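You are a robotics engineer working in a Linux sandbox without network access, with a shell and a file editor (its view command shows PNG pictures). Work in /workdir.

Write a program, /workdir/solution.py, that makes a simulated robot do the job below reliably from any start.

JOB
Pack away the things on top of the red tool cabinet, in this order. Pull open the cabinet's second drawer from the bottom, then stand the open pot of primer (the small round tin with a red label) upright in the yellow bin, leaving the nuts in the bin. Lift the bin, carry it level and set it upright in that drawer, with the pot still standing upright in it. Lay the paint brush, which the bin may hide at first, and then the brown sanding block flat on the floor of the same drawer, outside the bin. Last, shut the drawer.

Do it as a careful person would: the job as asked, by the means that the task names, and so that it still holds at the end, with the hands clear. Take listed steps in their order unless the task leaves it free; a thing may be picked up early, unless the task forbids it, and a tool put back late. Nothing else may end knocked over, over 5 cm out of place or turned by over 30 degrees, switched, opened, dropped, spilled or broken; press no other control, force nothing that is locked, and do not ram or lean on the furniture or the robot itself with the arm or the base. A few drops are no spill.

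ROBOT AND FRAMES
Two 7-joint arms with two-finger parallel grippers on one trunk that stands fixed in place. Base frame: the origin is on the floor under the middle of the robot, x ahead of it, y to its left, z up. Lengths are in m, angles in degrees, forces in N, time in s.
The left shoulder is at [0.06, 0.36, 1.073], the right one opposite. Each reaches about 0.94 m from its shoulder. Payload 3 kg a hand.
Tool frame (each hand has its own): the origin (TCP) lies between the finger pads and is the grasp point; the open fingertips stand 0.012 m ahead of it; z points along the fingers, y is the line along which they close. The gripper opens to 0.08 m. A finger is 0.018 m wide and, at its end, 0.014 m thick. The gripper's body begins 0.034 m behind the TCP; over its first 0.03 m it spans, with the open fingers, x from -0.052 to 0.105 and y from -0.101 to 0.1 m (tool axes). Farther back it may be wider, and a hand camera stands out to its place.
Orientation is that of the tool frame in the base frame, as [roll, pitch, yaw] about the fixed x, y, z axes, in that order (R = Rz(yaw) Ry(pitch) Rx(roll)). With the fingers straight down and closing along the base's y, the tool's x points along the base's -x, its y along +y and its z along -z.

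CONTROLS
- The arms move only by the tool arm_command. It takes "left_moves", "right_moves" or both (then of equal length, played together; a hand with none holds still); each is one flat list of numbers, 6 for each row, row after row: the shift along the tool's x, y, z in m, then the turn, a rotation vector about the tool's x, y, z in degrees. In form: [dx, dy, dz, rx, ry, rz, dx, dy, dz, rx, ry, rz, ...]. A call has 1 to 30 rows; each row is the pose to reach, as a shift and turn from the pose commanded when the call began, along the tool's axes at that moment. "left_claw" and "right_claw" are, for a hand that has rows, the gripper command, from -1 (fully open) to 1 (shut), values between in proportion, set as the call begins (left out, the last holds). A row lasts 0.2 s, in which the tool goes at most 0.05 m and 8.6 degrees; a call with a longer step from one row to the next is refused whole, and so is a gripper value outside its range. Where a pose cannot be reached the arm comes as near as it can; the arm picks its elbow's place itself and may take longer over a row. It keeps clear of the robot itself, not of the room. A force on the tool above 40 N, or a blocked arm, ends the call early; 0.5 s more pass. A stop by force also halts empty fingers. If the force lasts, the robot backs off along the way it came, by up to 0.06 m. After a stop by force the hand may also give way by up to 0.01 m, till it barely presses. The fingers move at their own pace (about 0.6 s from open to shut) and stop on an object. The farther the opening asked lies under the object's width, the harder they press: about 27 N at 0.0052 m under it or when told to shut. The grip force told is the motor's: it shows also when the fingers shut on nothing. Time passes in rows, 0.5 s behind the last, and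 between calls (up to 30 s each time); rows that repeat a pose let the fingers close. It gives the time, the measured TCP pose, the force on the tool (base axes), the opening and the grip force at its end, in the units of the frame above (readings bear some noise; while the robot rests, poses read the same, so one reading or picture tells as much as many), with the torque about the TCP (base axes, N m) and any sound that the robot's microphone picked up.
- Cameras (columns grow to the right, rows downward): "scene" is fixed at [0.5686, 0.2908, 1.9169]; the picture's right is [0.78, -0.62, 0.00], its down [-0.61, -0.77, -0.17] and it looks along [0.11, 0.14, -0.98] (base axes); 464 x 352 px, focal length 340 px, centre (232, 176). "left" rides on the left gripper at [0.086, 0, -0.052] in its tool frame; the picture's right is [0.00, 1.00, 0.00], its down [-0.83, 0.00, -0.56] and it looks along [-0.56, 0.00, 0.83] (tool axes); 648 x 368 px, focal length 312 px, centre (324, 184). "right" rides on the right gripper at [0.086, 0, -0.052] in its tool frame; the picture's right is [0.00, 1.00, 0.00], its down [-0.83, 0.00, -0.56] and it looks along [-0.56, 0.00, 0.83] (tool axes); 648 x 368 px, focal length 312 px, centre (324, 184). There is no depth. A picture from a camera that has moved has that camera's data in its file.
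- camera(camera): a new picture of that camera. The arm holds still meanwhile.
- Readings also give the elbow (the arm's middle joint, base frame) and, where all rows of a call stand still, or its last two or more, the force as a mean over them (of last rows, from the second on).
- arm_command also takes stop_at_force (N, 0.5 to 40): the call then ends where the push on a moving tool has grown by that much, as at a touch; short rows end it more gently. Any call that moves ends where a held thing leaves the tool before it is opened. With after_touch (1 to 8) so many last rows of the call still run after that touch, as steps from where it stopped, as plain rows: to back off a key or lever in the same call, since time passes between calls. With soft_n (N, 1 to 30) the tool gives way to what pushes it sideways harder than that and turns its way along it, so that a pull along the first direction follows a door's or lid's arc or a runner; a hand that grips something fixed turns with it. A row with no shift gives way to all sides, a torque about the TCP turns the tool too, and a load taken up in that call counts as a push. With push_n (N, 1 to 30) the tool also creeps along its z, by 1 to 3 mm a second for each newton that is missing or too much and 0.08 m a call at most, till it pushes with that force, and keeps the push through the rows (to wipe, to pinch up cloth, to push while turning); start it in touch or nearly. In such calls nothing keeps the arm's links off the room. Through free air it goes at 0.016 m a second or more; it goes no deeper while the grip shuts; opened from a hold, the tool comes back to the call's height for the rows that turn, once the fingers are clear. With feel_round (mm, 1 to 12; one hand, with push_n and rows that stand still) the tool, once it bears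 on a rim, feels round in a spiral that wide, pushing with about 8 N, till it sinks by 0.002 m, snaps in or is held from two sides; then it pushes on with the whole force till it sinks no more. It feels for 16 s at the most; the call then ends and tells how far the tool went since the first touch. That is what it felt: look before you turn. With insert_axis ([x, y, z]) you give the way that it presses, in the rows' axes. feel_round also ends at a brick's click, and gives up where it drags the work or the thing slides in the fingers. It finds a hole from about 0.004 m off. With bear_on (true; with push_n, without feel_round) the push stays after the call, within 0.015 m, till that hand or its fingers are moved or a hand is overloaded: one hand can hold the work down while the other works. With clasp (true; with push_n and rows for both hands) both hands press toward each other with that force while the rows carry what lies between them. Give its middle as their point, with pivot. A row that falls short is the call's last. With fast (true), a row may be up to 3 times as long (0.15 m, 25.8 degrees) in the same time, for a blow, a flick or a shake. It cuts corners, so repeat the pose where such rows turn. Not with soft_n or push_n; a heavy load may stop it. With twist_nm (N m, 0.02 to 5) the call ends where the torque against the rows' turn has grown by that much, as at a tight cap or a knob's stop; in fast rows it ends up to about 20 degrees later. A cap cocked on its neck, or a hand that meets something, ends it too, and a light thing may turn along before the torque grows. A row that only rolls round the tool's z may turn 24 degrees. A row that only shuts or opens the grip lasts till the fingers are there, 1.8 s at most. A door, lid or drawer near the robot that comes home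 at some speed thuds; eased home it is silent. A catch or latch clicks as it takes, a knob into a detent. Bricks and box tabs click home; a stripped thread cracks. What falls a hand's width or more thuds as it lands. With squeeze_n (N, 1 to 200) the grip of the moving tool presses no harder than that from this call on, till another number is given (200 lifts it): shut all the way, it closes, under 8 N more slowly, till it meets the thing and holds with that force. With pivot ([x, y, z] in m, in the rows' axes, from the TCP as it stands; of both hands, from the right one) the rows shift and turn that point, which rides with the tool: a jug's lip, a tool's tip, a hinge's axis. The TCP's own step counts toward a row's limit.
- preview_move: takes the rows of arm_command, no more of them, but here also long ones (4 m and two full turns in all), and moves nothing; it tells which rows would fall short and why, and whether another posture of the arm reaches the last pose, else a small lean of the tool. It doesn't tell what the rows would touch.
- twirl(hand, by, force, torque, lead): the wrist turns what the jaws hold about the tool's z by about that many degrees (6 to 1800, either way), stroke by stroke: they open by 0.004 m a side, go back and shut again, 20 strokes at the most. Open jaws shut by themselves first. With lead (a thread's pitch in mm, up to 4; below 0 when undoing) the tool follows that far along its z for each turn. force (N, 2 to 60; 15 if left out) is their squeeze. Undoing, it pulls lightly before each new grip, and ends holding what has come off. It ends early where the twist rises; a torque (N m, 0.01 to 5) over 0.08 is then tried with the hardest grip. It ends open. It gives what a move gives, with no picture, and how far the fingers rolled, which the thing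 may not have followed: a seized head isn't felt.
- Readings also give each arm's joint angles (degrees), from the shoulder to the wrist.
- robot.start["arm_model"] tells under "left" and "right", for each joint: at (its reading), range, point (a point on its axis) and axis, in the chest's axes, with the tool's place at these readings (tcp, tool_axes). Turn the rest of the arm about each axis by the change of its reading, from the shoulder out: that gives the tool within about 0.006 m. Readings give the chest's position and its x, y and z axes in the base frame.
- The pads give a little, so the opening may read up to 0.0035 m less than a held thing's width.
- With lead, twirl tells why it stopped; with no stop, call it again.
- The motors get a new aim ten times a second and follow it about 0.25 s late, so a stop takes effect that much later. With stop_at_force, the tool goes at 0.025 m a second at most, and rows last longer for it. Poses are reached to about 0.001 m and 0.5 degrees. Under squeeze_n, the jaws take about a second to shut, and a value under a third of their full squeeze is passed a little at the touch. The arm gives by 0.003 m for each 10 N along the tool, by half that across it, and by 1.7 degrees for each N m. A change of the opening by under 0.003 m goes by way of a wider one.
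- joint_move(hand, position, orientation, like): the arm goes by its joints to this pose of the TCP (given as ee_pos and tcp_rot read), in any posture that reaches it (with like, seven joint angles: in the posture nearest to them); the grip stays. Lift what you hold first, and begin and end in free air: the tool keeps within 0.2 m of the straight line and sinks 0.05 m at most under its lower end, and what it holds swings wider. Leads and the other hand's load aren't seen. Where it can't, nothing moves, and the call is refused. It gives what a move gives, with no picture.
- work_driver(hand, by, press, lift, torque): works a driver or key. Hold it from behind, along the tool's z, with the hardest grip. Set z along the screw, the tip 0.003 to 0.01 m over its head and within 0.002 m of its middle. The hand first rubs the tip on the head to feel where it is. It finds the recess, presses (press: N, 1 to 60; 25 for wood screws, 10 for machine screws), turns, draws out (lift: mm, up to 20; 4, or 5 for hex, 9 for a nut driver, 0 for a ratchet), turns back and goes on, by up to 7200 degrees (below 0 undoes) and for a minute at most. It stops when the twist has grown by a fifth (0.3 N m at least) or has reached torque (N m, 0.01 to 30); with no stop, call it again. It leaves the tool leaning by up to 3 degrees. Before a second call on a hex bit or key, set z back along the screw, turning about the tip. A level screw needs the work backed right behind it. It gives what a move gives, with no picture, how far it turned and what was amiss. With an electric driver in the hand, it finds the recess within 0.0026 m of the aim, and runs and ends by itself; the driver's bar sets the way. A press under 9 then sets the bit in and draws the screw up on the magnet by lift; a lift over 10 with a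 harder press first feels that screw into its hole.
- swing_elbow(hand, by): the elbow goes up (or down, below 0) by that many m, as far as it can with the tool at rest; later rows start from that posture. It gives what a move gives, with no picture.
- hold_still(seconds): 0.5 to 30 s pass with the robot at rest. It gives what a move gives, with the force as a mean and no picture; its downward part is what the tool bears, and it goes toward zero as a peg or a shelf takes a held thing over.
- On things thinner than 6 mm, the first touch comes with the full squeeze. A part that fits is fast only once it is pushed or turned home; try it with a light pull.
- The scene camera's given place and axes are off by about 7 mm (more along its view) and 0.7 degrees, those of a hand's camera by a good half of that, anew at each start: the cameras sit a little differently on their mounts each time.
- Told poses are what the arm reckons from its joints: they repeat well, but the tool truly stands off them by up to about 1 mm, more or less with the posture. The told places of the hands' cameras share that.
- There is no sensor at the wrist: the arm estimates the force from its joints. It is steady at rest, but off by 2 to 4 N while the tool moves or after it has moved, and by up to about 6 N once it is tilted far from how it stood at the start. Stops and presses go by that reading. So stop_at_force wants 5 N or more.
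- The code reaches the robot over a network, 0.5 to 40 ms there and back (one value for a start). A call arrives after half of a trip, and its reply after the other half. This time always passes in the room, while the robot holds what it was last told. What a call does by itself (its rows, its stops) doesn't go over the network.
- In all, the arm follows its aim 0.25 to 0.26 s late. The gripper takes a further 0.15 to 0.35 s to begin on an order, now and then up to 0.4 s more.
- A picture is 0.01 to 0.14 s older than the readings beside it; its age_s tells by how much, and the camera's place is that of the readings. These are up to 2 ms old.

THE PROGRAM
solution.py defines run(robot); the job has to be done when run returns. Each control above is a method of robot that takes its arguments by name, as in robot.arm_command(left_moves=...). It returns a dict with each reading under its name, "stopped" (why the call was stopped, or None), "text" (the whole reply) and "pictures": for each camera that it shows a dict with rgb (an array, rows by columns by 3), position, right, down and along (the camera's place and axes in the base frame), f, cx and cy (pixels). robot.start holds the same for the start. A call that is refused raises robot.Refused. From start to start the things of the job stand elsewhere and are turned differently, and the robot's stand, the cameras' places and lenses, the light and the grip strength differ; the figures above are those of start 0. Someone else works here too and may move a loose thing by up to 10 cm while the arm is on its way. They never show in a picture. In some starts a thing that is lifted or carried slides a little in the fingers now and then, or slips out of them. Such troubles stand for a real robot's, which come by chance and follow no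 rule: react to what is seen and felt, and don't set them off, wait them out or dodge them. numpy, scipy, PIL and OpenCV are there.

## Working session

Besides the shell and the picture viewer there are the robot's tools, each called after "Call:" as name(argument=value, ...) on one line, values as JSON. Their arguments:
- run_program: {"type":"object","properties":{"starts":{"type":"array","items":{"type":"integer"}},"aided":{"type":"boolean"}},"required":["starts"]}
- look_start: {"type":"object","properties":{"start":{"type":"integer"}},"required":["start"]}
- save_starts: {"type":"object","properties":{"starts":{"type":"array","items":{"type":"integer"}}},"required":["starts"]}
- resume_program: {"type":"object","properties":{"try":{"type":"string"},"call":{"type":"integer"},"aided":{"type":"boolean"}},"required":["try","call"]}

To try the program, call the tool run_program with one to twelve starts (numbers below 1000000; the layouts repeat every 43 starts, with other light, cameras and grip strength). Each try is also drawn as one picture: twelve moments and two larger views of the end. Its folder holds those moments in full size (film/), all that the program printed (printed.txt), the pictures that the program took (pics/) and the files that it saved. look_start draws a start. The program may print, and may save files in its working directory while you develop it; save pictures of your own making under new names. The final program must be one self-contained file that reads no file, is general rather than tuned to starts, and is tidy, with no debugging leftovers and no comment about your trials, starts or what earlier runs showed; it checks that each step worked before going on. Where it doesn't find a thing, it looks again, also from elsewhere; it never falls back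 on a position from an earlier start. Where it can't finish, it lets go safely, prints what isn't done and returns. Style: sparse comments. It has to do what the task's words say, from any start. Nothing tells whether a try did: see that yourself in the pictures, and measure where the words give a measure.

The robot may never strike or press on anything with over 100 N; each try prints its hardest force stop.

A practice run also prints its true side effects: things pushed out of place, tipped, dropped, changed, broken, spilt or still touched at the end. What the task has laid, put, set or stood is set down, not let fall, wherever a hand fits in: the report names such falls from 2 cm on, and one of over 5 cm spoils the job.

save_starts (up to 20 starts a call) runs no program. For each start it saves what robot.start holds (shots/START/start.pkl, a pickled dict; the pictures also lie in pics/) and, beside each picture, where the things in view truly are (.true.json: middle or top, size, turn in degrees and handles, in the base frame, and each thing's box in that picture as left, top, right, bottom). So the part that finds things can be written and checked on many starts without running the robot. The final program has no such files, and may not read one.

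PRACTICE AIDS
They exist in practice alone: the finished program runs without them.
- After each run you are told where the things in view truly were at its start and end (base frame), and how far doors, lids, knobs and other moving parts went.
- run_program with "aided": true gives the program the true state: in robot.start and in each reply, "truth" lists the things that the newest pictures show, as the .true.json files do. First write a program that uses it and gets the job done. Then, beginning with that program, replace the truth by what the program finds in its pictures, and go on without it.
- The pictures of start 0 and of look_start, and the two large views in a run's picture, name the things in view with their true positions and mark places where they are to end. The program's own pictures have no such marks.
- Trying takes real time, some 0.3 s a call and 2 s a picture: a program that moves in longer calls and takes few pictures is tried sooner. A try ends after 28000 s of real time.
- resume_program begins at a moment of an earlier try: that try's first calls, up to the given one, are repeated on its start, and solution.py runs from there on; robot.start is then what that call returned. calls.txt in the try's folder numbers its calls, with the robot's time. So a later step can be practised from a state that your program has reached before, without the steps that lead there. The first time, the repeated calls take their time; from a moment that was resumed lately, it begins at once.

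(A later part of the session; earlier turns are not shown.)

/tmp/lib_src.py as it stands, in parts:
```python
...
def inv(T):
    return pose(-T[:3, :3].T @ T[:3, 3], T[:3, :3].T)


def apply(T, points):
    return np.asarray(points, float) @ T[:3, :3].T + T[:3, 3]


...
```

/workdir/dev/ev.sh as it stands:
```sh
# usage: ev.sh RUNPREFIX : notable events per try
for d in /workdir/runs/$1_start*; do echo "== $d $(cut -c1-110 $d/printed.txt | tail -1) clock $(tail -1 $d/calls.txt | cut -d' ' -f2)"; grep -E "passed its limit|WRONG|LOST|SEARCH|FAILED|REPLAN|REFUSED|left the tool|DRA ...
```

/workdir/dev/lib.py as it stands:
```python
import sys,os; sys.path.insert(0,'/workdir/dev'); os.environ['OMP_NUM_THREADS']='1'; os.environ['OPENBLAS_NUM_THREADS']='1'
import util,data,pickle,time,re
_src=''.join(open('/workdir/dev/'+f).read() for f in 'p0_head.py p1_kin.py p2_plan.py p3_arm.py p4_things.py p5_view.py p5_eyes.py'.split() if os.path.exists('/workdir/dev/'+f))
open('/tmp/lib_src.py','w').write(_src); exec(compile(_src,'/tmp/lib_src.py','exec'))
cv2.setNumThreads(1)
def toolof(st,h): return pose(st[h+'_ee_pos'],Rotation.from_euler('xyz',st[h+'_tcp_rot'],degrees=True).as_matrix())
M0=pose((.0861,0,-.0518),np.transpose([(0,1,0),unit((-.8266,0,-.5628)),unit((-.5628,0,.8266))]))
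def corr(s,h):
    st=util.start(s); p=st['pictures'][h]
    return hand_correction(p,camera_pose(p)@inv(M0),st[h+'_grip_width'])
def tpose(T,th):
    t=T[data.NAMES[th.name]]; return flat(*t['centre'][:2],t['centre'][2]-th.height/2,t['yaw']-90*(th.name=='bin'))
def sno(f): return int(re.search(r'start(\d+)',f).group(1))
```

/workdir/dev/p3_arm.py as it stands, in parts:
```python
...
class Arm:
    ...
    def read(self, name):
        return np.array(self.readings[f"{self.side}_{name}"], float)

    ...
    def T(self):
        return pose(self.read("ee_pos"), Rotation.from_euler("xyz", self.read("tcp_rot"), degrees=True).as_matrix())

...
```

Call:
run_program(starts=[87,89,91,93,95,96,97,98,99,101,102,104], aided=true)

```text
start 87: the program ran to its end; ended at 378 s after 240 calls; force stops 0; side effects: none; picture: runs/031_start87/film.png
truly, at the start (base frame, m): fifth tool cabinet drawer middle [0.682, 0.329, 0.433], slid to 0.0 (shut 0.0, open 0.375); primer pot middle [0.928, 0.332, 0.997], turned -84.0 degrees; nut bin top [0.679, 0.325, 0.964], turned -135.0 degrees; nut bin middle [0.679, 0.325, 1.022], turned -135.0 degrees; paint brush middle [0.788, 0.552, 0.968], turned -29.0 degrees; sanding block middle [0.556, 0.469, 0.975], turned 50.0 degrees; nut middle [0.693, 0.367, 0.968], turned 59.0 degrees; nut middle [0.709, 0.304, 0.968], turned 87.0 degrees
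truly, at the end (base frame, m): fifth tool cabinet drawer middle [0.682, 0.329, 0.433], slid to -0.0 (shut 0.0, open 0.375); paint brush middle [0.607, 0.521, 0.374], turned 16.0 degrees; sanding block middle [0.656, 0.43, 0.381], turned 45.0 degrees
truly, parts that move: fifth tool cabinet drawer slides from 0 (shut) to 375 (open) mm: 0 at the start, 0 to 367.1 on the way, -0 at the end; top tool cabinet drawer slides from 0 (shut) to 375 (open) mm: 0 at the start, 0 to 0 on the way, 0 at the end; second tool cabinet drawer slides from 0 (shut) to 375 (open) mm: 0 at the start, 0 to 0 on the way, 0 at the end; third tool cabinet drawer slides from 0 (shut) to 375 (open) mm: 0 at the start, 0 to 0 on the way, 0 at the end; fourth tool cabinet drawer slides from 0 (shut) to 375 (open) mm: 0 at the start, 0 to 0 on the way, 0 at the end; bottom tool cabinet drawer slides from 0 (shut) to 375 (open) mm: 0 at the start, 0 to 0 on the way, 0 at the end
All things are packed away and the drawer is shut.

start 89: the program ran to its end; ended at 506 s after 291 calls; force stops 0; side effects: none; picture: runs/031_start89/film.png
truly, at the start (base frame, m): fifth tool cabinet drawer middle [0.682, 0.541, 0.433], slid to 0.0 (shut 0.0, open 0.375); primer pot middle [0.878, 0.454, 0.997], turned 48.0 degrees; nut bin top [0.679, 0.537, 0.964], turned -135.0 degrees; nut bin middle [0.679, 0.537, 1.022], turned -135.0 degrees; paint brush middle [0.854, 0.69, 0.968], turned -105.0 degrees; sanding block middle [0.67, 0.758, 0.975], turned 110.0 degrees; nut middle [0.671, 0.541, 0.968], turned 87.0 degrees
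truly, at the end (base frame, m): fifth tool cabinet drawer middle [0.682, 0.541, 0.433], slid to -0.0 (shut 0.0, open 0.375); paint brush middle [0.655, 0.558, 0.374], turned -14.0 degrees; sanding block middle [0.725, 0.657, 0.381], turned 45.0 degrees
truly, parts that move: fifth tool cabinet drawer slides from 0 (shut) to 375 (open) mm: 0 at the start, 0 to 367.2 on the way, -0 at the end; top tool cabinet drawer slides from 0 (shut) to 375 (open) mm: 0 at the start, 0 to 0 on the way, 0 at the end; second tool cabinet drawer slides from 0 (shut) to 375 (open) mm: 0 at the start, 0 to 0 on the way, 0 at the end; third tool cabinet drawer slides from 0 (shut) to 375 (open) mm: 0 at the start, 0 to 0 on the way, 0 at the end; fourth tool cabinet drawer slides from 0 (shut) to 375 (open) mm: 0 at the start, 0 to 0 on the way, 0 at the end; bottom tool cabinet drawer slides from 0 (shut) to 375 (open) mm: 0 at the start, 0 to 0 on the way, 0 at the end
All things are packed away and the drawer is shut.

start 91: the program ran to its end; ended at 489 s after 295 calls; force stops 0; side effects: none; picture: runs/031_start91/film.png
truly, at the start (base frame, m): fifth tool cabinet drawer middle [0.715, 0.15, 0.433], slid to 0.0 (shut 0.0, open 0.375); primer pot middle [0.935, -0.105, 0.997], turned 131.0 degrees; nut bin top [0.71, 0.15, 0.964], turned -180.0 degrees; nut bin middle [0.71, 0.15, 1.022], turned -180.0 degrees; paint brush middle [0.92, 0.106, 0.968], turned 4.0 degrees; sanding block middle [0.792, 0.357, 0.975], turned 18.0 degrees; nut middle [0.703, 0.081, 0.968], turned 16.0 degrees; nut middle [0.716, 0.114, 0.968], turned 42.0 degrees; nut middle [0.742, 0.122, 0.968], turned 26.0 degrees; nut middle [0.749, 0.17, 0.968], turned 14.0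 degrees; nut middle [0.71, 0.202, 0.968], turned 1.0 degrees; nut middle [0.757, 0.199, 0.968], turned 51.0 degrees
truly, at the end (base frame, m): fifth tool cabinet drawer middle [0.715, 0.15, 0.433], slid to -0.0 (shut 0.0, open 0.375); sanding block middle [0.829, 0.22, 0.381], turned 0.0 degrees; press ram middle [0.57, -0.57, 1.146], slid to 0.0 (shut 0.0, open 0.045); press lever middle [0.615, -0.519, 1.317], turned to -0.0 degrees (shut 0.0, open 86.0)
truly, parts that move: fifth tool cabinet drawer slides from 0 (shut) to 375 (open) mm: 0 at the start, 0 to 369.2 on the way, -0 at the end; press lever turns from 0 (shut) to 86 (open) degrees: -0 at the start, -0 to -0 on the way, -0 at the end; press ram slides from 0 (shut) to 45 (open) mm: 0 at the start, 0 to 0 on the way, 0 at the end; top tool cabinet drawer slides from 0 (shut) to 375 (open) mm: 0 at the start, 0 to 0 on the way, 0 at the end; right steel cupboard door turns from 0 (shut) to 105 (open) degrees: 0 at the start, 0 to 0 on the way, 0 at the end; second tool cabinet drawer slides from 0 (shut) to 375 (open) mm: 0 at the start, 0 to 0 on the way, 0 at the end; third tool cabinet drawer slides from 0 (shut) to 375 (open) mm: 0 at the start, 0 to 0 on the way, 0 at the end; fourth tool cabinet drawer slides from 0 (shut) to 375 (open) mm: 0 at the start, 0 to 0 on the way, 0 at the end
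All things are packed away and the drawer is shut.

start 93: the program ran to its end; ended at 481 s after 290 calls; force stops 0; side effects: none; picture: runs/031_start93/film.png
truly, at the start (base frame, m): fifth tool cabinet drawer middle [0.715, 0.25, 0.433], slid to 0.0 (shut 0.0, open 0.375); primer pot middle [0.848, -0.023, 0.997], turned -67.0 degrees; nut bin top [0.718, 0.266, 0.964], turned -164.0 degrees; nut bin middle [0.718, 0.266, 1.022], turned -164.0 degrees; paint brush middle [0.952, 0.298, 0.968], turned 122.0 degrees; sanding block middle [0.783, 0.482, 0.975], turned -51.0 degrees; nut middle [0.704, 0.316, 0.968], turned 16.0 degrees; nut middle [0.713, 0.273, 0.968], turned 58.0 degrees; nut middle [0.75, 0.326, 0.968], turned 66.0 degrees
truly, at the end (base frame, m): fifth tool cabinet drawer middle [0.715, 0.25, 0.433], slid to -0.0 (shut 0.0, open 0.375); paint brush middle [0.764, 0.417, 0.374], turned 1.0 degrees; sanding block middle [0.769, 0.299, 0.381], turned 0.0 degrees; press ram middle [0.57, -0.47, 1.146], slid to 0.0 (shut 0.0, open 0.045); press die middle [0.57, -0.47, 1.018], slid to -0.0 (shut 0.0, open 0.007)
truly, parts that move: fifth tool cabinet drawer slides from 0 (shut) to 375 (open) mm: 0 at the start, 0 to 367.6 on the way, -0 at the end; press ram slides from 0 (shut) to 45 (open) mm: 0 at the start, 0 to 0 on the way, 0 at the end; press die slides from 0 (shut) to 7 (open) mm: -0 at the start, -0 to -0 on the way, -0 at the end; top tool cabinet drawer slides from 0 (shut) to 375 (open) mm: 0 at the start, 0 to 0 on the way, 0 at the end; second tool cabinet drawer slides from 0 (shut) to 375 (open) mm: 0 at the start, 0 to 0 on the way, 0 at the end; fourth tool cabinet drawer slides from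 0 (shut) to 375 (open) mm: 0 at the start, 0 to 0 on the way, 0 at the end; third tool cabinet drawer slides from 0 (shut) to 375 (open) mm: 0 at the start, 0 to 0 on the way, 0 at the end; bottom tool cabinet drawer slides from 0 (shut) to 375 (open) mm: 0 at the start, 0 to 0 on the way, 0 at the end
All things are packed away and the drawer is shut.

start 95: the program ran to its end; ended at 544 s after 328 calls; force stops 0; side effects: none; picture: runs/031_start95/film.png
truly, at the start (base frame, m): fifth tool cabinet drawer middle [0.715, 0.25, 0.433], slid to 0.0 (shut 0.0, open 0.375); primer pot middle [0.747, -0.023, 0.997], turned -99.0 degrees; nut bin top [0.71, 0.25, 0.964], turned -180.0 degrees; nut bin middle [0.71, 0.25, 1.022], turned -180.0 degrees; paint brush middle [0.973, 0.267, 0.968], turned -117.0 degrees; sanding block middle [0.676, 0.519, 0.975], turned -22.0 degrees
truly, at the end (base frame, m): fifth tool cabinet drawer middle [0.715, 0.25, 0.433], slid to -0.0 (shut 0.0, open 0.375); paint brush middle [0.766, 0.256, 0.374], turned 1.0 degrees; sanding block middle [0.769, 0.377, 0.381], turned 0.0 degrees
truly, parts that move: fifth tool cabinet drawer slides from 0 (shut) to 375 (open) mm: 0 at the start, 0 to 367.1 on the way, -0 at the end; right steel cupboard door turns from 0 (shut) to 105 (open) degrees: 0 at the start, 0 to 0 on the way, 0 at the end; top tool cabinet drawer slides from 0 (shut) to 375 (open) mm: 0 at the start, 0 to 0 on the way, 0 at the end; second tool cabinet drawer slides from 0 (shut) to 375 (open) mm: 0 at the start, 0 to 0 on the way, 0 at the end; third tool cabinet drawer slides from 0 (shut) to 375 (open) mm: 0 at the start, 0 to 0 on the way, 0 at the end; fourth tool cabinet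 drawer slides from 0 (shut) to 375 (open) mm: 0 at the start, 0 to 0 on the way, 0 at the end; bottom tool cabinet drawer slides from 0 (shut) to 375 (open) mm: 0 at the start, 0 to 0 on the way, 0 at the end
All things are packed away and the drawer is shut.

start 96: the program ran to its end; ended at 611 s after 378 calls; force stops 0; side effects: none; picture: runs/031_start96/film.png
truly, at the start (base frame, m): fifth tool cabinet drawer middle [0.715, 0.15, 0.433], slid to 0.0 (shut 0.0, open 0.375); primer pot middle [0.813, -0.123, 0.997], turned 40.0 degrees; nut bin top [0.716, 0.115, 0.964], turned -149.0 degrees; nut bin middle [0.716, 0.115, 1.022], turned -149.0 degrees; paint brush middle [0.958, 0.174, 0.968], turned -103.0 degrees; sanding block middle [0.727, 0.357, 0.975], turned -127.0 degrees; nut middle [0.69, 0.159, 0.968], turned 32.0 degrees; nut middle [0.731, 0.181, 0.968], turned 82.0 degrees; press lever middle [0.615, -0.519, 1.317], turned to -0.0 degrees (shut 0.0, open 86.0); nut middle [0.71, 0.12, 0.968], turned 73.0 degrees; nut middle [0.739, 0.152, 0.968], turned 45.0 degrees; nut middle [0.746, 0.053, 0.968], turned 48.0 degrees; nut middle [0.74, 0.087, 0.968], turned 74.0 degrees; nut middle [0.758, 0.108, 0.968], turned 58.0 degrees; nut middle [0.796, 0.073, 0.968], turned 72.0 degrees; press ram middle [0.57, -0.57, 1.146], slid to 0.0 (shut 0.0, open 0.045)
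truly, at the end (base frame, m): fifth tool cabinet drawer middle [0.715, 0.15, 0.433], slid to -0.0 (shut 0.0, open 0.375); sanding block middle [0.768, 0.283, 0.381], turned -90.0 degrees; press ram middle [0.57, -0.57, 1.146], slid to 0.0 (shut 0.0, open 0.045); press lever middle [0.615, -0.519, 1.317], turned to -0.0 degrees (shut 0.0, open 86.0)
truly, parts that move: fifth tool cabinet drawer slides from 0 (shut) to 375 (open) mm: 0 at the start, 0 to 367.9 on the way, -0 at the end; press lever turns from 0 (shut) to 86 (open) degrees: -0 at the start, -0 to -0 on the way, -0 at the end; press ram slides from 0 (shut) to 45 (open) mm: 0 at the start, 0 to 0 on the way, 0 at the end; top tool cabinet drawer slides from 0 (shut) to 375 (open) mm: 0 at the start, 0 to 0 on the way, 0 at the end; right steel cupboard door turns from 0 (shut) to 105 (open) degrees: 0 at the start, 0 to 0 on the way, 0 at the end; third tool cabinet drawer slides from 0 (shut) to 375 (open) mm: 0 at the start, 0 to 0 on the way, 0 at the end; second tool cabinet drawer slides from 0 (shut) to 375 (open) mm: 0 at the start, 0 to 0 on the way, 0 at the end; fourth tool cabinet drawer slides from 0 (shut) to 375 (open) mm: 0 at the start, 0 to 0 on the way, 0 at the end
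All things are packed away and the drawer is shut.

start 97: the program ran to its end; ended at 489 s after 295 calls; force stops 0; side effects: none; picture: runs/031_start97/film.png
truly, at the start (base frame, m): fifth tool cabinet drawer middle [0.715, -0.05, 0.433], slid to 0.0 (shut 0.0, open 0.375); primer pot middle [0.666, -0.285, 0.997], turned -5.0 degrees; nut bin top [0.71, -0.05, 0.964], turned -180.0 degrees; nut bin middle [0.71, -0.05, 1.022], turned -180.0 degrees; paint brush middle [0.848, -0.246, 0.968], turned -6.0 degrees; sanding block middle [0.786, 0.159, 0.975], turned 113.0 degrees; nut middle [0.71, 0.002, 0.968], turned 1.0 degrees; nut middle [0.703, -0.119, 0.968], turned 16.0 degrees; nut middle [0.757, -0.001, 0.968], turned 51.0 degrees; nut middle [0.707, -0.042, 0.968], turned 42.0 degrees; nut middle [0.756, -0.128, 0.968], turned 41.0 degrees; nut middle [0.749, -0.03, 0.968], turned 14.0 degrees; nut middle [0.676, -0.083, 0.968], turned 54.0 degrees; nut middle [0.716, -0.086, 0.968], turned 42.0 degrees; nut middle [0.742, -0.078, 0.968], turned 26.0 degrees; top tool cabinet drawer middle [0.721, -0.05, 0.872], slid to 0.0 (shut 0.0, open 0.375)
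truly, at the end (base frame, m): fifth tool cabinet drawer middle [0.715, -0.05, 0.433], slid to -0.0 (shut 0.0, open 0.375); sanding block middle [0.768, 0.1, 0.381], turned -180.0 degrees
truly, parts that move: fifth tool cabinet drawer slides from 0 (shut) to 375 (open) mm: 0 at the start, 0 to 366.4 on the way, -0 at the end; top tool cabinet drawer slides from 0 (shut) to 375 (open) mm: 0 at the start, 0 to 0 on the way, 0 at the end; second tool cabinet drawer slides from 0 (shut) to 375 (open) mm: 0 at the start, 0 to 0 on the way, 0 at the end; third tool cabinet drawer slides from 0 (shut) to 375 (open) mm: 0 at the start, 0 to 0 on the way, 0 at the end; fourth tool cabinet drawer slides from 0 (shut) to 375 (open) mm: 0 at the start, 0 to 0 on the way, 0 at the end; bottom tool cabinet drawer slides from 0 (shut) to 375 (open) mm: 0 at the start, 0 to 0 on the way, 0 at the end; right steel cupboard door turns from 0 (shut) to 105 (open) degrees: 0 at the start, 0 to 0 on the way, 0 at the end
All things are packed away and the drawer is shut.

start 98: the program ran to its end; ended at 479 s after 294 calls; force stops 0; side effects: none; picture: runs/031_start98/film.png
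truly, at the start (base frame, m): fifth tool cabinet drawer middle [0.715, -0.05, 0.433], slid to 0.0 (shut 0.0, open 0.375); primer pot middle [0.769, -0.329, 0.997], turned -6.0 degrees; nut bin top [0.71, -0.05, 0.964], turned -180.0 degrees; nut bin middle [0.71, -0.05, 1.022], turned -180.0 degrees; paint brush middle [0.892, 0.158, 0.968], turned -118.0 degrees; sanding block middle [0.685, 0.201, 0.975], turned 35.0 degrees; nut middle [0.742, -0.078, 0.968], turned 26.0 degrees; nut middle [0.749, -0.03, 0.968], turned 14.0 degrees; nut middle [0.71, 0.002, 0.968], turned 1.0 degrees; nut middle [0.757, -0.001, 0.968], turned 51.0 degrees; top tool cabinet drawer middle [0.721, -0.05, 0.872], slid to 0.0 (shut 0.0, open 0.375)
truly, at the end (base frame, m): fifth tool cabinet drawer middle [0.715, -0.05, 0.433], slid to -0.0 (shut 0.0, open 0.375); paint brush middle [0.772, 0.14, 0.374], turned -149.0 degrees; sanding block middle [0.768, 0.017, 0.381], turned 1.0 degrees
truly, parts that move: fifth tool cabinet drawer slides from 0 (shut) to 375 (open) mm: 0 at the start, 0 to 369 on the way, -0 at the end; top tool cabinet drawer slides from 0 (shut) to 375 (open) mm: 0 at the start, 0 to 0 on the way, 0 at the end; second tool cabinet drawer slides from 0 (shut) to 375 (open) mm: 0 at the start, 0 to 0 on the way, 0 at the end; third tool cabinet drawer slides from 0 (shut) to 375 (open) mm: 0 at the start, 0 to 0 on the way, 0 at the end; fourth tool cabinet drawer slides from 0 (shut) to 375 (open) mm: 0 at the start, 0 to 0 on the way, 0 at the end; bottom tool cabinet drawer slides from 0 (shut) to 375 (open) mm: 0 at the start, 0 to 0 on the way, 0 at the end; right steel cupboard door turns from 0 (shut) to 105 (open) degrees: 0 at the start, 0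 to 0 on the way, 0 at the end
All things are packed away and the drawer is shut.

start 99: the program ran to its end; ended at 423 s after 248 calls; force stops 0; side effects: none; picture: runs/031_start99/film.png
truly, at the start (base frame, m): fifth tool cabinet drawer middle [0.647, 0.364, 0.433], slid to 0.0 (shut 0.0, open 0.375); primer pot middle [0.746, 0.18, 0.997], turned 138.0 degrees; nut bin top [0.643, 0.361, 0.964], turned -135.0 degrees; nut bin middle [0.643, 0.361, 1.022], turned -135.0 degrees; paint brush middle [0.807, 0.456, 0.968], turned 116.0 degrees; sanding block middle [0.575, 0.607, 0.975], turned 89.0 degrees; nut middle [0.57, 0.374, 0.968], turned 75.0 degrees; nut middle [0.607, 0.397, 0.968], turned 46.0 degrees; nut middle [0.664, 0.282, 0.968], turned 86.0 degrees; nut middle [0.642, 0.428, 0.968], turned 96.0 degrees; nut middle [0.643, 0.313, 0.968], turned 99.0 degrees; nut middle [0.604, 0.337, 0.968], turned 93.0 degrees; nut middle [0.687, 0.307, 0.968], turned 61.0 degrees; nut middle [0.657, 0.402, 0.968], turned 59.0 degrees; nut middle [0.636, 0.364, 0.968], turned 87.0 degrees; nut middle [0.674, 0.339, 0.968], turned 87.0 degrees
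truly, at the end (base frame, m): fifth tool cabinet drawer middle [0.647, 0.364, 0.433], slid to -0.0 (shut 0.0, open 0.375); sanding block middle [0.578, 0.507, 0.381], turned 135.0 degrees
truly, parts that move: fifth tool cabinet drawer slides from 0 (shut) to 375 (open) mm: 0 at the start, 0 to 364.9 on the way, -0 at the end; top tool cabinet drawer slides from 0 (shut) to 375 (open) mm: 0 at the start, 0 to 0 on the way, 0 at the end; second tool cabinet drawer slides from 0 (shut) to 375 (open) mm: 0 at the start, 0 to 0 on the way, 0 at the end; third tool cabinet drawer slides from 0 (shut) to 375 (open) mm: 0 at the start, 0 to 0 on the way, 0 at the end; fourth tool cabinet drawer slides from 0 (shut) to 375 (open) mm: 0 at the start, 0 to 0 on the way, 0 at the end; bottom tool cabinet drawer slides from 0 (shut) to 375 (open) mm: 0 at the start, 0 to 0 on the way, 0 at the end
All things are packed away and the drawer is shut.

start 101: the program ran to its end; ended at 529 s after 322 calls; force stops 0; side effects: none; picture: runs/031_start101/film.png
truly, at the start (base frame, m): fifth tool cabinet drawer middle [0.682, 0.329, 0.433], slid to 0.0 (shut 0.0, open 0.375); primer pot middle [0.977, 0.287, 0.997], turned -21.0 degrees; nut bin top [0.679, 0.325, 0.964], turned -135.0 degrees; nut bin middle [0.679, 0.325, 1.022], turned -135.0 degrees; paint brush middle [0.8, 0.539, 0.968], turned 147.0 degrees; sanding block middle [0.602, 0.628, 0.975], turned 163.0 degrees; nut middle [0.605, 0.338, 0.968], turned 75.0 degrees; nut middle [0.643, 0.362, 0.968], turned 46.0 degrees; nut middle [0.699, 0.246, 0.968], turned 86.0 degrees; nut middle [0.678, 0.278, 0.968], turned 99.0 degrees; nut middle [0.671, 0.329, 0.968], turned 87.0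 degrees; nut middle [0.709, 0.304, 0.968], turned 87.0 degrees; nut middle [0.693, 0.367, 0.968], turned 59.0 degrees
truly, at the end (base frame, m): fifth tool cabinet drawer middle [0.682, 0.329, 0.433], slid to -0.0 (shut 0.0, open 0.375); sanding block middle [0.684, 0.401, 0.381], turned 165.0 degrees
truly, parts that move: fifth tool cabinet drawer slides from 0 (shut) to 375 (open) mm: 0 at the start, 0 to 367.6 on the way, -0 at the end; top tool cabinet drawer slides from 0 (shut) to 375 (open) mm: 0 at the start, 0 to 0 on the way, 0 at the end; second tool cabinet drawer slides from 0 (shut) to 375 (open) mm: 0 at the start, 0 to 0 on the way, 0 at the end; third tool cabinet drawer slides from 0 (shut) to 375 (open) mm: 0 at the start, 0 to 0 on the way, 0 at the end; fourth tool cabinet drawer slides from 0 (shut) to 375 (open) mm: 0 at the start, 0 to 0 on the way, 0 at the end; bottom tool cabinet drawer slides from 0 (shut) to 375 (open) mm: 0 at the start, 0 to 0 on the way, 0 at the end
All things are packed away and the drawer is shut.

start 102: the program ran to its end; ended at 541 s after 326 calls; force stops 0; side effects: none; picture: runs/031_start102/film.png
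truly, at the start (base frame, m): fifth tool cabinet drawer middle [0.665, 0.1, 0.433], slid to 0.0 (shut 0.0, open 0.375); primer pot middle [0.821, -0.034, 0.997], turned 66.0 degrees; nut bin top [0.66, 0.1, 0.964], turned -180.0 degrees; nut bin middle [0.66, 0.1, 1.022], turned -180.0 degrees; paint brush middle [0.85, 0.1, 0.968], turned -180.0 degrees; sanding block middle [0.813, 0.269, 0.975], turned -94.0 degrees; nut middle [0.653, 0.031, 0.968], turned 16.0 degrees; nut middle [0.626, 0.067, 0.968], turned 54.0 degrees; nut middle [0.706, 0.022, 0.968], turned 41.0 degrees; nut middle [0.666, 0.064, 0.968], turned 42.0 degrees; nut middle [0.692, 0.072, 0.968], turned 26.0 degrees; nut middle [0.657, 0.108, 0.968], turned 42.0 degrees; nut middle [0.699, 0.12, 0.968], turned 14.0 degrees; nut middle [0.66, 0.152, 0.968], turned 1.0 degrees; nut middle [0.707, 0.149, 0.968], turned 51.0 degrees; top tool cabinet drawer middle [0.671, 0.1, 0.872], slid to 0.0 (shut 0.0, open 0.375)
truly, at the end (base frame, m): fifth tool cabinet drawer middle [0.665, 0.1, 0.433], slid to -0.0 (shut 0.0, open 0.375); paint brush middle [0.711, 0.109, 0.374], turned -179.0 degrees; sanding block middle [0.71, 0.229, 0.381], turned -90.0 degrees
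truly, parts that move: fifth tool cabinet drawer slides from 0 (shut) to 375 (open) mm: 0 at the start, 0 to 352.9 on the way, -0 at the end; top tool cabinet drawer slides from 0 (shut) to 375 (open) mm: 0 at the start, 0 to 0 on the way, 0 at the end; right steel cupboard door turns from 0 (shut) to 105 (open) degrees: 0 at the start, 0 to 0 on the way, 0 at the end; second tool cabinet drawer slides from 0 (shut) to 375 (open) mm: 0 at the start, 0 to 0 on the way, 0 at the end; third tool cabinet drawer slides from 0 (shut) to 375 (open) mm: 0 at the start, 0 to 0 on the way, 0 at the end; fourth tool cabinet drawer slides from 0 (shut) to 375 (open) mm: 0 at the start, 0 to 0 on the way, 0 at the end; bottom tool cabinet drawer slides from 0 (shut) to 375 (open) mm: 0 at the start, 0 to 0 on the way, 0 at the end
All things are packed away and the drawer is shut.

start 104: the program ran to its end; ended at 531 s after 322 calls; force stops 0; side effects: none; picture: runs/031_start104/film.png
truly, at the start (base frame, m): fifth tool cabinet drawer middle [0.715, -0.25, 0.433], slid to 0.0 (shut 0.0, open 0.375); primer pot middle [0.667, -0.529, 0.997], turned -49.0 degrees; nut bin top [0.706, -0.207, 0.964], turned -174.0 degrees; nut bin middle [0.706, -0.207, 1.022], turned -174.0 degrees; paint brush middle [0.929, -0.267, 0.968], turned -111.0 degrees; sanding block middle [0.681, 0.032, 0.975], turned -12.0 degrees; nut middle [0.657, -0.15, 0.968], turned 36.0 degrees; nut middle [0.701, -0.156, 0.968], turned 7.0 degrees; nut middle [0.748, -0.154, 0.968], turned 56.0 degrees; nut middle [0.716, -0.243, 0.968], turned 48.0 degrees; nut middle [0.743, -0.184, 0.968], turned 20.0 degrees; nut middle [0.76, -0.28, 0.968], turned 46.0 degrees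; nut middle [0.741, -0.231, 0.968], turned 32.0 degrees; top tool cabinet drawer middle [0.721, -0.25, 0.872], slid to 0.0 (shut 0.0, open 0.375)
truly, at the end (base frame, m): fifth tool cabinet drawer middle [0.715, -0.25, 0.433], slid to -0.0 (shut 0.0, open 0.375); nut bin middle [0.773, -0.445, 0.429], turned -90.0 degrees; sanding block middle [0.769, -0.2, 0.381], turned -90.0 degrees
truly, parts that move: fifth tool cabinet drawer slides from 0 (shut) to 375 (open) mm: 0 at the start, 0 to 368.2 on the way, -0 at the end; top tool cabinet drawer slides from 0 (shut) to 375 (open) mm: 0 at the start, 0 to 0 on the way, 0 at the end; second tool cabinet drawer slides from 0 (shut) to 375 (open) mm: 0 at the start, 0 to 0 on the way, 0 at the end; third tool cabinet drawer slides from 0 (shut) to 375 (open) mm: 0 at the start, 0 to 0 on the way, 0 at the end; fourth tool cabinet drawer slides from 0 (shut) to 375 (open) mm: 0 at the start, 0 to 0 on the way, 0 at the end; bottom tool cabinet drawer slides from 0 (shut) to 375 (open) mm: 0 at the start, 0 to 0 on the way, 0 at the end; right steel cupboard door turns from 0 (shut) to 105 (open) degrees: 0 at the start, 0 to 0 on the way, 0 at the end
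All things are packed away and the drawer is shut.
```

```bash
cd /workdir; bash dev/ev.sh 031 150 | sed -E 's/All things are packed away and the drawer is shut./OK/; s#/workdir/runs/##; s/sanding block/block/g' | sed -E 's/(P [a-z]+ [lr])[a-z]+ ([0-9.]+) [-0-9.]+ [-0-9.]+ ([0-9.]+)/\1 \2 \3/g'
```

```text
== 031_start101 OK clock 529.0
P bin l 0.61 0.96; P pot l 1.55 0.96; P pot l 1.23 0.973; P bin l 0.65 0.366; 
HELD lifted bin [0.582, 0.442, 1.035] tilt 7 slid [ 1.  3. 11.] w 0.0049 pot tilt 7
HELD advance bin [0.589, -0.031, 0.633] tilt 8 slid [-0.  9. 17.] w 0.0071 pot tilt 8
P brush l 1.16 0.366; 
HELD advance brush [0.321, 0.237, 0.581] tilt 9 slid [-2. -0.  7.] w 0.0505 pot tilt 0
HELD advance brush [0.322, 0.236, 0.397] tilt 9 slid [-2. -0.  7.] w 0.0505 pot tilt 0
P block l 0.80 0.366; 
== 031_start102 OK clock 540.8
P pot l 2.25 0.973; P bin r 0.69 0.366; P brush l 1.51 0.366; P block l 1.02 0.366; 
  #221 387.1 l arm_c moves=6 p[0.353, 0.229, 0.42] F[1.2, 0.2, 1.2] w0.0 29.4 STOP row 6: the held thing left the tool heard: thud
HELD advance block [0.353, 0.224, 0.381] tilt 0 slid [-19.  -0.  31.] w 0.0 pot tilt 0
P block l 0.88 0.366; 
== 031_start104 OK clock 531.1
SEE #16 r pot- d0.61/0.39/0.04 LOST | bin+ d0.96/0.85 2mm -0d | brush+ d0.99/0.87 4mm -0d | block+ d0.96/0.81 3mm 1d
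  #38 63.2 r arm_c moves=4 claw=-0.5 p[0.401, -0.451, 0.542] F[1.7, -2.4, -1.1] w0.0603 0.0  right hand out of reach, approached as far as the arm can
P pot r 1.00 0.973; P bin r 0.71 0.366; DRAG brush; P brush r 1.00 0.366; P block r 1.65 0.366; 
FAILED take
P block r 0.86 0.366; 
== 031_start87 OK clock 377.6
P pot l 2.00 0.973; P bin l 0.64 0.366; 
HELD lifted bin [0.68, 0.324, 1.035] tilt 7 slid [ 5.  4. 10.] w 0.0052 pot tilt 7
HELD advance bin [0.589, -0.03, 0.633] tilt 8 slid [ 4. 10. 18.] w 0.0073 pot tilt 8
P brush l 1.26 0.366; P block l 0.75 0.366; 
== 031_start89 OK clock 505.6
P bin l 0.68 0.96; P pot l 0.98 0.973; P bin l 0.64 0.366; P brush l 1.59 0.366; P block l 0.97 0.366; 
  #219 380.1 l arm_c moves=13 p[0.537, 0.548, 1.015] F[-1.3, 0.2, 0.3] w0.0 28.4 STOP row 12: the held thing left the tool
HELD advance block [0.598, 0.647, 0.975] tilt 0 slid [-100.  -59.   41.] w 0.0 pot tilt 0
P block l 0.95 0.366; 
== 031_start91 OK clock 488.9
P pot r 1.67 0.96; P pot l 1.10 0.973; P bin l 0.62 0.366; P brush l 1.75 0.366; 
HELD advance brush [0.333, 0.198, 0.393] tilt 8 slid [-3.  0. 10.] w 0.0304 pot tilt 0
P block l 0.79 0.366; 
== 031_start93 OK clock 481.3
P pot l 1.82 0.973; P bin l 0.64 0.366; 
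HELD lifted bin [0.722, 0.267, 1.032] tilt 8 slid [-0.  4. 13.] w 0.0055 pot tilt 8
HELD advance bin [0.395, 0.061, 0.631] tilt 9 slid [ 0. 11. 20.] w 0.0078 pot tilt 9
HELD advance bin [0.395, 0.059, 0.449] tilt 7 slid [ 0. 12. 22.] w 0.0082 pot tilt 7
DRAG brush; P brush l 1.11 0.366; P block l 0.84 0.366; 
== 031_start95 OK clock 544.3
P pot l 1.08 0.973; 
  #86 136.9 l arm_c moves=7 p[0.687, 0.01, 1.168] F[0.5, -0.2, 0.9] w0.0 19.1 STOP row 7: the held thing left the tool
HELD advance pot [0.686, 0.005, 0.997] tilt 0 slid [-34.  48. 148.] w 0.0 pot tilt 0
  #89 139.8 l arm_c moves=3 p[0.693, 0.022, 1.217] F[-0.2, 0.0, -0.4] w0.028 0.1  left hand out of reach, approached as far as the arm can: row 3 (row
P pot l 1.08 0.973; P bin l 0.67 0.366; 
HELD lifted bin [0.706, 0.25, 1.034] tilt 7 slid [-0.  3. 11.] w 0.005 pot tilt 7
HELD advance bin [0.395, 0.058, 0.633] tilt 7 slid [ 0.  8. 18.] w 0.0068 pot tilt 7
DRAG brush; P brush l 1.15 0.366; 
SEE #219 s pot+ n0.92/0.46/0.17 15mm 0d WRONG | bin+ n0.79/0.61 4mm 0d | brush+ n0.99/0.72 3mm 0d | block+ n0.98/0.85 4mm -2d
P block l 1.29 0.366; 
SEE #226 s pot+ n0.93/0.46/0.16 15mm 0d WRONG | bin+ n0.78/0.61 4mm 0d | brush+ n0.98/0.71 3mm 0d | block+ n0.98/0.18 4mm -2d
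FAILED take
P block l 0.72 0.366; 
SEE #244 s pot+ n0.92/0.47/0.17 15mm 0d WRONG | bin+ n0.78/0.61 4mm 0d | brush+ n0.99/0.70 3mm 0d | block- n0.96/0.03 3mm 0d
SEE #256 s pot+ n0.92/0.45/0.17 15mm 0d WRONG | bin+ n0.79/0.62 4mm 0d | brush+ n0.99/0.69 3mm 0d
SEE #257 l pot-  15mm 0d WRONG | bin- n1.00/0.10 4mm 0d | brush+ n0.98/0.55 1mm 0d
SEE #274 s pot+ n0.93/0.45/0.17 15mm 0d WRONG | bin+ n0.79/0.62 4mm 0d | brush+ n0.99/0.71 1mm 0d | block+ n0.98/0.79 1mm 0d
SEE #275 s pot+ n0.93/0.46/0.17 15mm 0d WRONG | bin+ n0.79/0.61 4mm 0d | brush+ n0.99/0.69 1mm 0d | block+ n0.98/0.80 1mm 0d
== 031_start96 OK clock 610.8
SEE #20 l pot- d0.90/0.69/0.09 LOST | bin+ d0.95/0.89 2mm 0d | brush+ d0.98/0.87 4mm 0d | block+ d0.99/0.93 4mm -1d
P pot r 1.15 0.96; P pot l 1.13 0.973; P bin l 0.72 0.366; DRAG brush; P brush l 1.07 0.366; P block l 0.78 0.366; 
== 031_start97 OK clock 489.0
P pot r 1.09 0.973; P bin l 0.65 0.366; P brush r 1.46 0.366; 
  #161 269.4 r arm_c moves=7 p[0.362, -0.044, 0.612] F[0.9, -2.7, 0.1] w0.0 23.9 STOP row 7: the held thing left the tool heard: thud
HELD advance brush [0.413, -0.089, 0.374] tilt 179 slid [-63. -44. 224.] w 0.0 pot tilt 0
P block l 0.87 0.366; 
FAILED take
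SEE #190 s pot+ n0.91/0.49/0.19 3mm 0d | bin+ n0.82/0.65 5mm 0d | brush+ n0.99/0.77 10mm 1d TILT179 | block- n0.83/0.51 d0.83/0.51 LOST
SEARCH block
P block l 0.74 0.366; 
== 031_start98 OK clock 479.4
P pot r 1.03 0.973; P bin l 0.68 0.366; DRAG brush; P brush l 0.90 0.366; P block l 0.86 0.366; 
== 031_start99 OK clock 422.9
P pot l 1.38 0.973; P bin l 0.68 0.366; P brush l 0.98 0.366; P block l 1.20 0.366; 
```

```bash
cd /workdir/dev; cat > fin.py <<'E'
# true state at the last scene picture with the drawer wide open (aided runs)
exec(open('/workdir/dev/lib.py').read())
import glob
for r in sorted(glob.glob('/workdir/runs/%s_start*'%sys.argv[1])):
    ds=[pickle.load(open(f,'rb')) for f in sorted(glob.glob(r+'/d*_scene.pkl'))]
    d=[d for d in ds if d['out']>.3][-1]; T=d['truth']; o=[]
    if not T: continue
    for n in ('primer pot','nut bin','paint brush','sanding block'):
        t=T[n]; o.append('%s %s t%d%s'%(n[-5:].strip(),apply(inv(d['cab']),t['centre']).round(3).tolist(),t['tilt'],'' if n in d['seen'] else '?'))
    tl=[int(x) for x in re.findall(r'HELD \w+ bin .*? tilt (\d+)',open(r+'/log.txt').read())]
    print(r[14:],*o,'carry tilt',max(tl,default=None))
E
python fin.py 031
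```

```text
031_start101 r pot [-0.164, -0.193, 0.415] t0 t bin [-0.164, -0.195, 0.429] t0 brush [-0.164, 0.19, 0.374] t0 block [-0.165, 0.051, 0.381] t0 carry tilt 8
031_start102 r pot [-0.154, -0.198, 0.415] t0 t bin [-0.155, -0.194, 0.429] t0 brush [-0.157, 0.011, 0.374] t0 block [-0.158, 0.131, 0.381] t0 carry tilt 1
031_start104 r pot [-0.163, -0.189, 0.415] t0 t bin [-0.162, -0.194, 0.429] t0 brush [-0.167, 0.17, 0.374] t0 block [-0.164, 0.051, 0.381] t0 carry tilt 1
031_start87 r pot [-0.169, -0.199, 0.415] t0 t bin [-0.169, -0.194, 0.429] t0 brush [-0.135, 0.19, 0.374] t0 block [-0.165, 0.091, 0.381] t0 carry tilt 8
031_start89 r pot [-0.164, -0.191, 0.415] t0 t bin [-0.163, -0.195, 0.429] t0 brush [-0.224, 0.03, 0.374] t0 block [-0.106, 0.051, 0.381] t0 carry tilt 2
031_start91 r pot [-0.165, -0.188, 0.415] t0 t bin [-0.165, -0.191, 0.429] t0 brush [-0.225, 0.05, 0.374] t0 block [-0.104, 0.071, 0.381] t0 carry tilt 1
031_start93 r pot [-0.165, -0.19, 0.415] t0 t bin [-0.165, -0.194, 0.429] t0 brush [-0.168, 0.169, 0.374] t0 block [-0.165, 0.05, 0.381] t0 carry tilt 9
031_start95 r pot [-0.165, -0.194, 0.415] t0 t bin [-0.164, -0.194, 0.429] t0 brush [-0.166, 0.008, 0.374] t0 block [-0.163, 0.129, 0.381] t0 carry tilt 7
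031_start96 r pot [-0.164, -0.197, 0.415] t0 t bin [-0.164, -0.195, 0.429] t0 brush [-0.164, 0.011, 0.374] t0 block [-0.165, 0.13, 0.381] t0 carry tilt 4
031_start97 r pot [-0.164, -0.196, 0.415] t0 t bin [-0.164, -0.195, 0.429] t0 brush [-0.149, -0.038, 0.374] t179 block [-0.165, 0.151, 0.381] t0 carry tilt 1
031_start98 r pot [-0.165, -0.198, 0.415] t0 t bin [-0.166, -0.196, 0.429] t0 brush [-0.162, 0.191, 0.374] t0 block [-0.166, 0.069, 0.381] t0 carry tilt 6
031_start99 r pot [-0.163, -0.192, 0.415] t0 t bin [-0.166, -0.195, 0.429] t0 brush [-0.165, 0.011, 0.374] t0 block [-0.164, 0.149, 0.381] t0 carry tilt 1
```

```bash
cd /workdir && ls && ls dev && wc -l dev/p*.py solution.py && ls runs 2>/dev/null | tail -20
```

```text
__pycache__
dev
pics
runs
shots
solution.py
start0
aided.py
base0.py
data.py
dbg.py
e1.py
e2.py
e3.py
e4.py
e5.py
ed.py
ev.sh
expbase.py
f4.py
f5.py
fake.py
fin.py
g1.py
g2.py
g3.py
g4.py
g5.py
g6.py
g7.py
g8.py
h1.py
h2.py
k1.py
lg.sh
lib.py
m0.png
m1.png
m2.png
mk.sh
mont.py
old
ov.py
p0_head.py
p1_kin.py
p2_plan.py
p3_arm.py
p4_things.py
p5_eyes.py
p5_view.py
p6_job.py
p7_run.py
pk.py
r1.py
reach.py
rect.py
summ.py
t1.py
t2.py
t3.py
t4.py
t5.py
t6.py
t7.py
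util.py
v.png
why.py
x1.py
x2.py
x3.py
   121 dev/p0_head.py
   127 dev/p1_kin.py
   188 dev/p2_plan.py
   107 dev/p3_arm.py
   153 dev/p4_things.py
   309 dev/p5_eyes.py
   143 dev/p5_view.py
   373 dev/p6_job.py
   371 dev/p7_run.py
     9 dev/pk.py
  1952 solution.py
  3853 total
028_start6
029_start49
029_start66
029_start72
029_start78
029_start84
029_start85
030_start49
031_start101
031_start102
031_start104
031_start87
031_start89
031_start91
031_start93
031_start95
031_start96
031_start97
031_start98
031_start99
```

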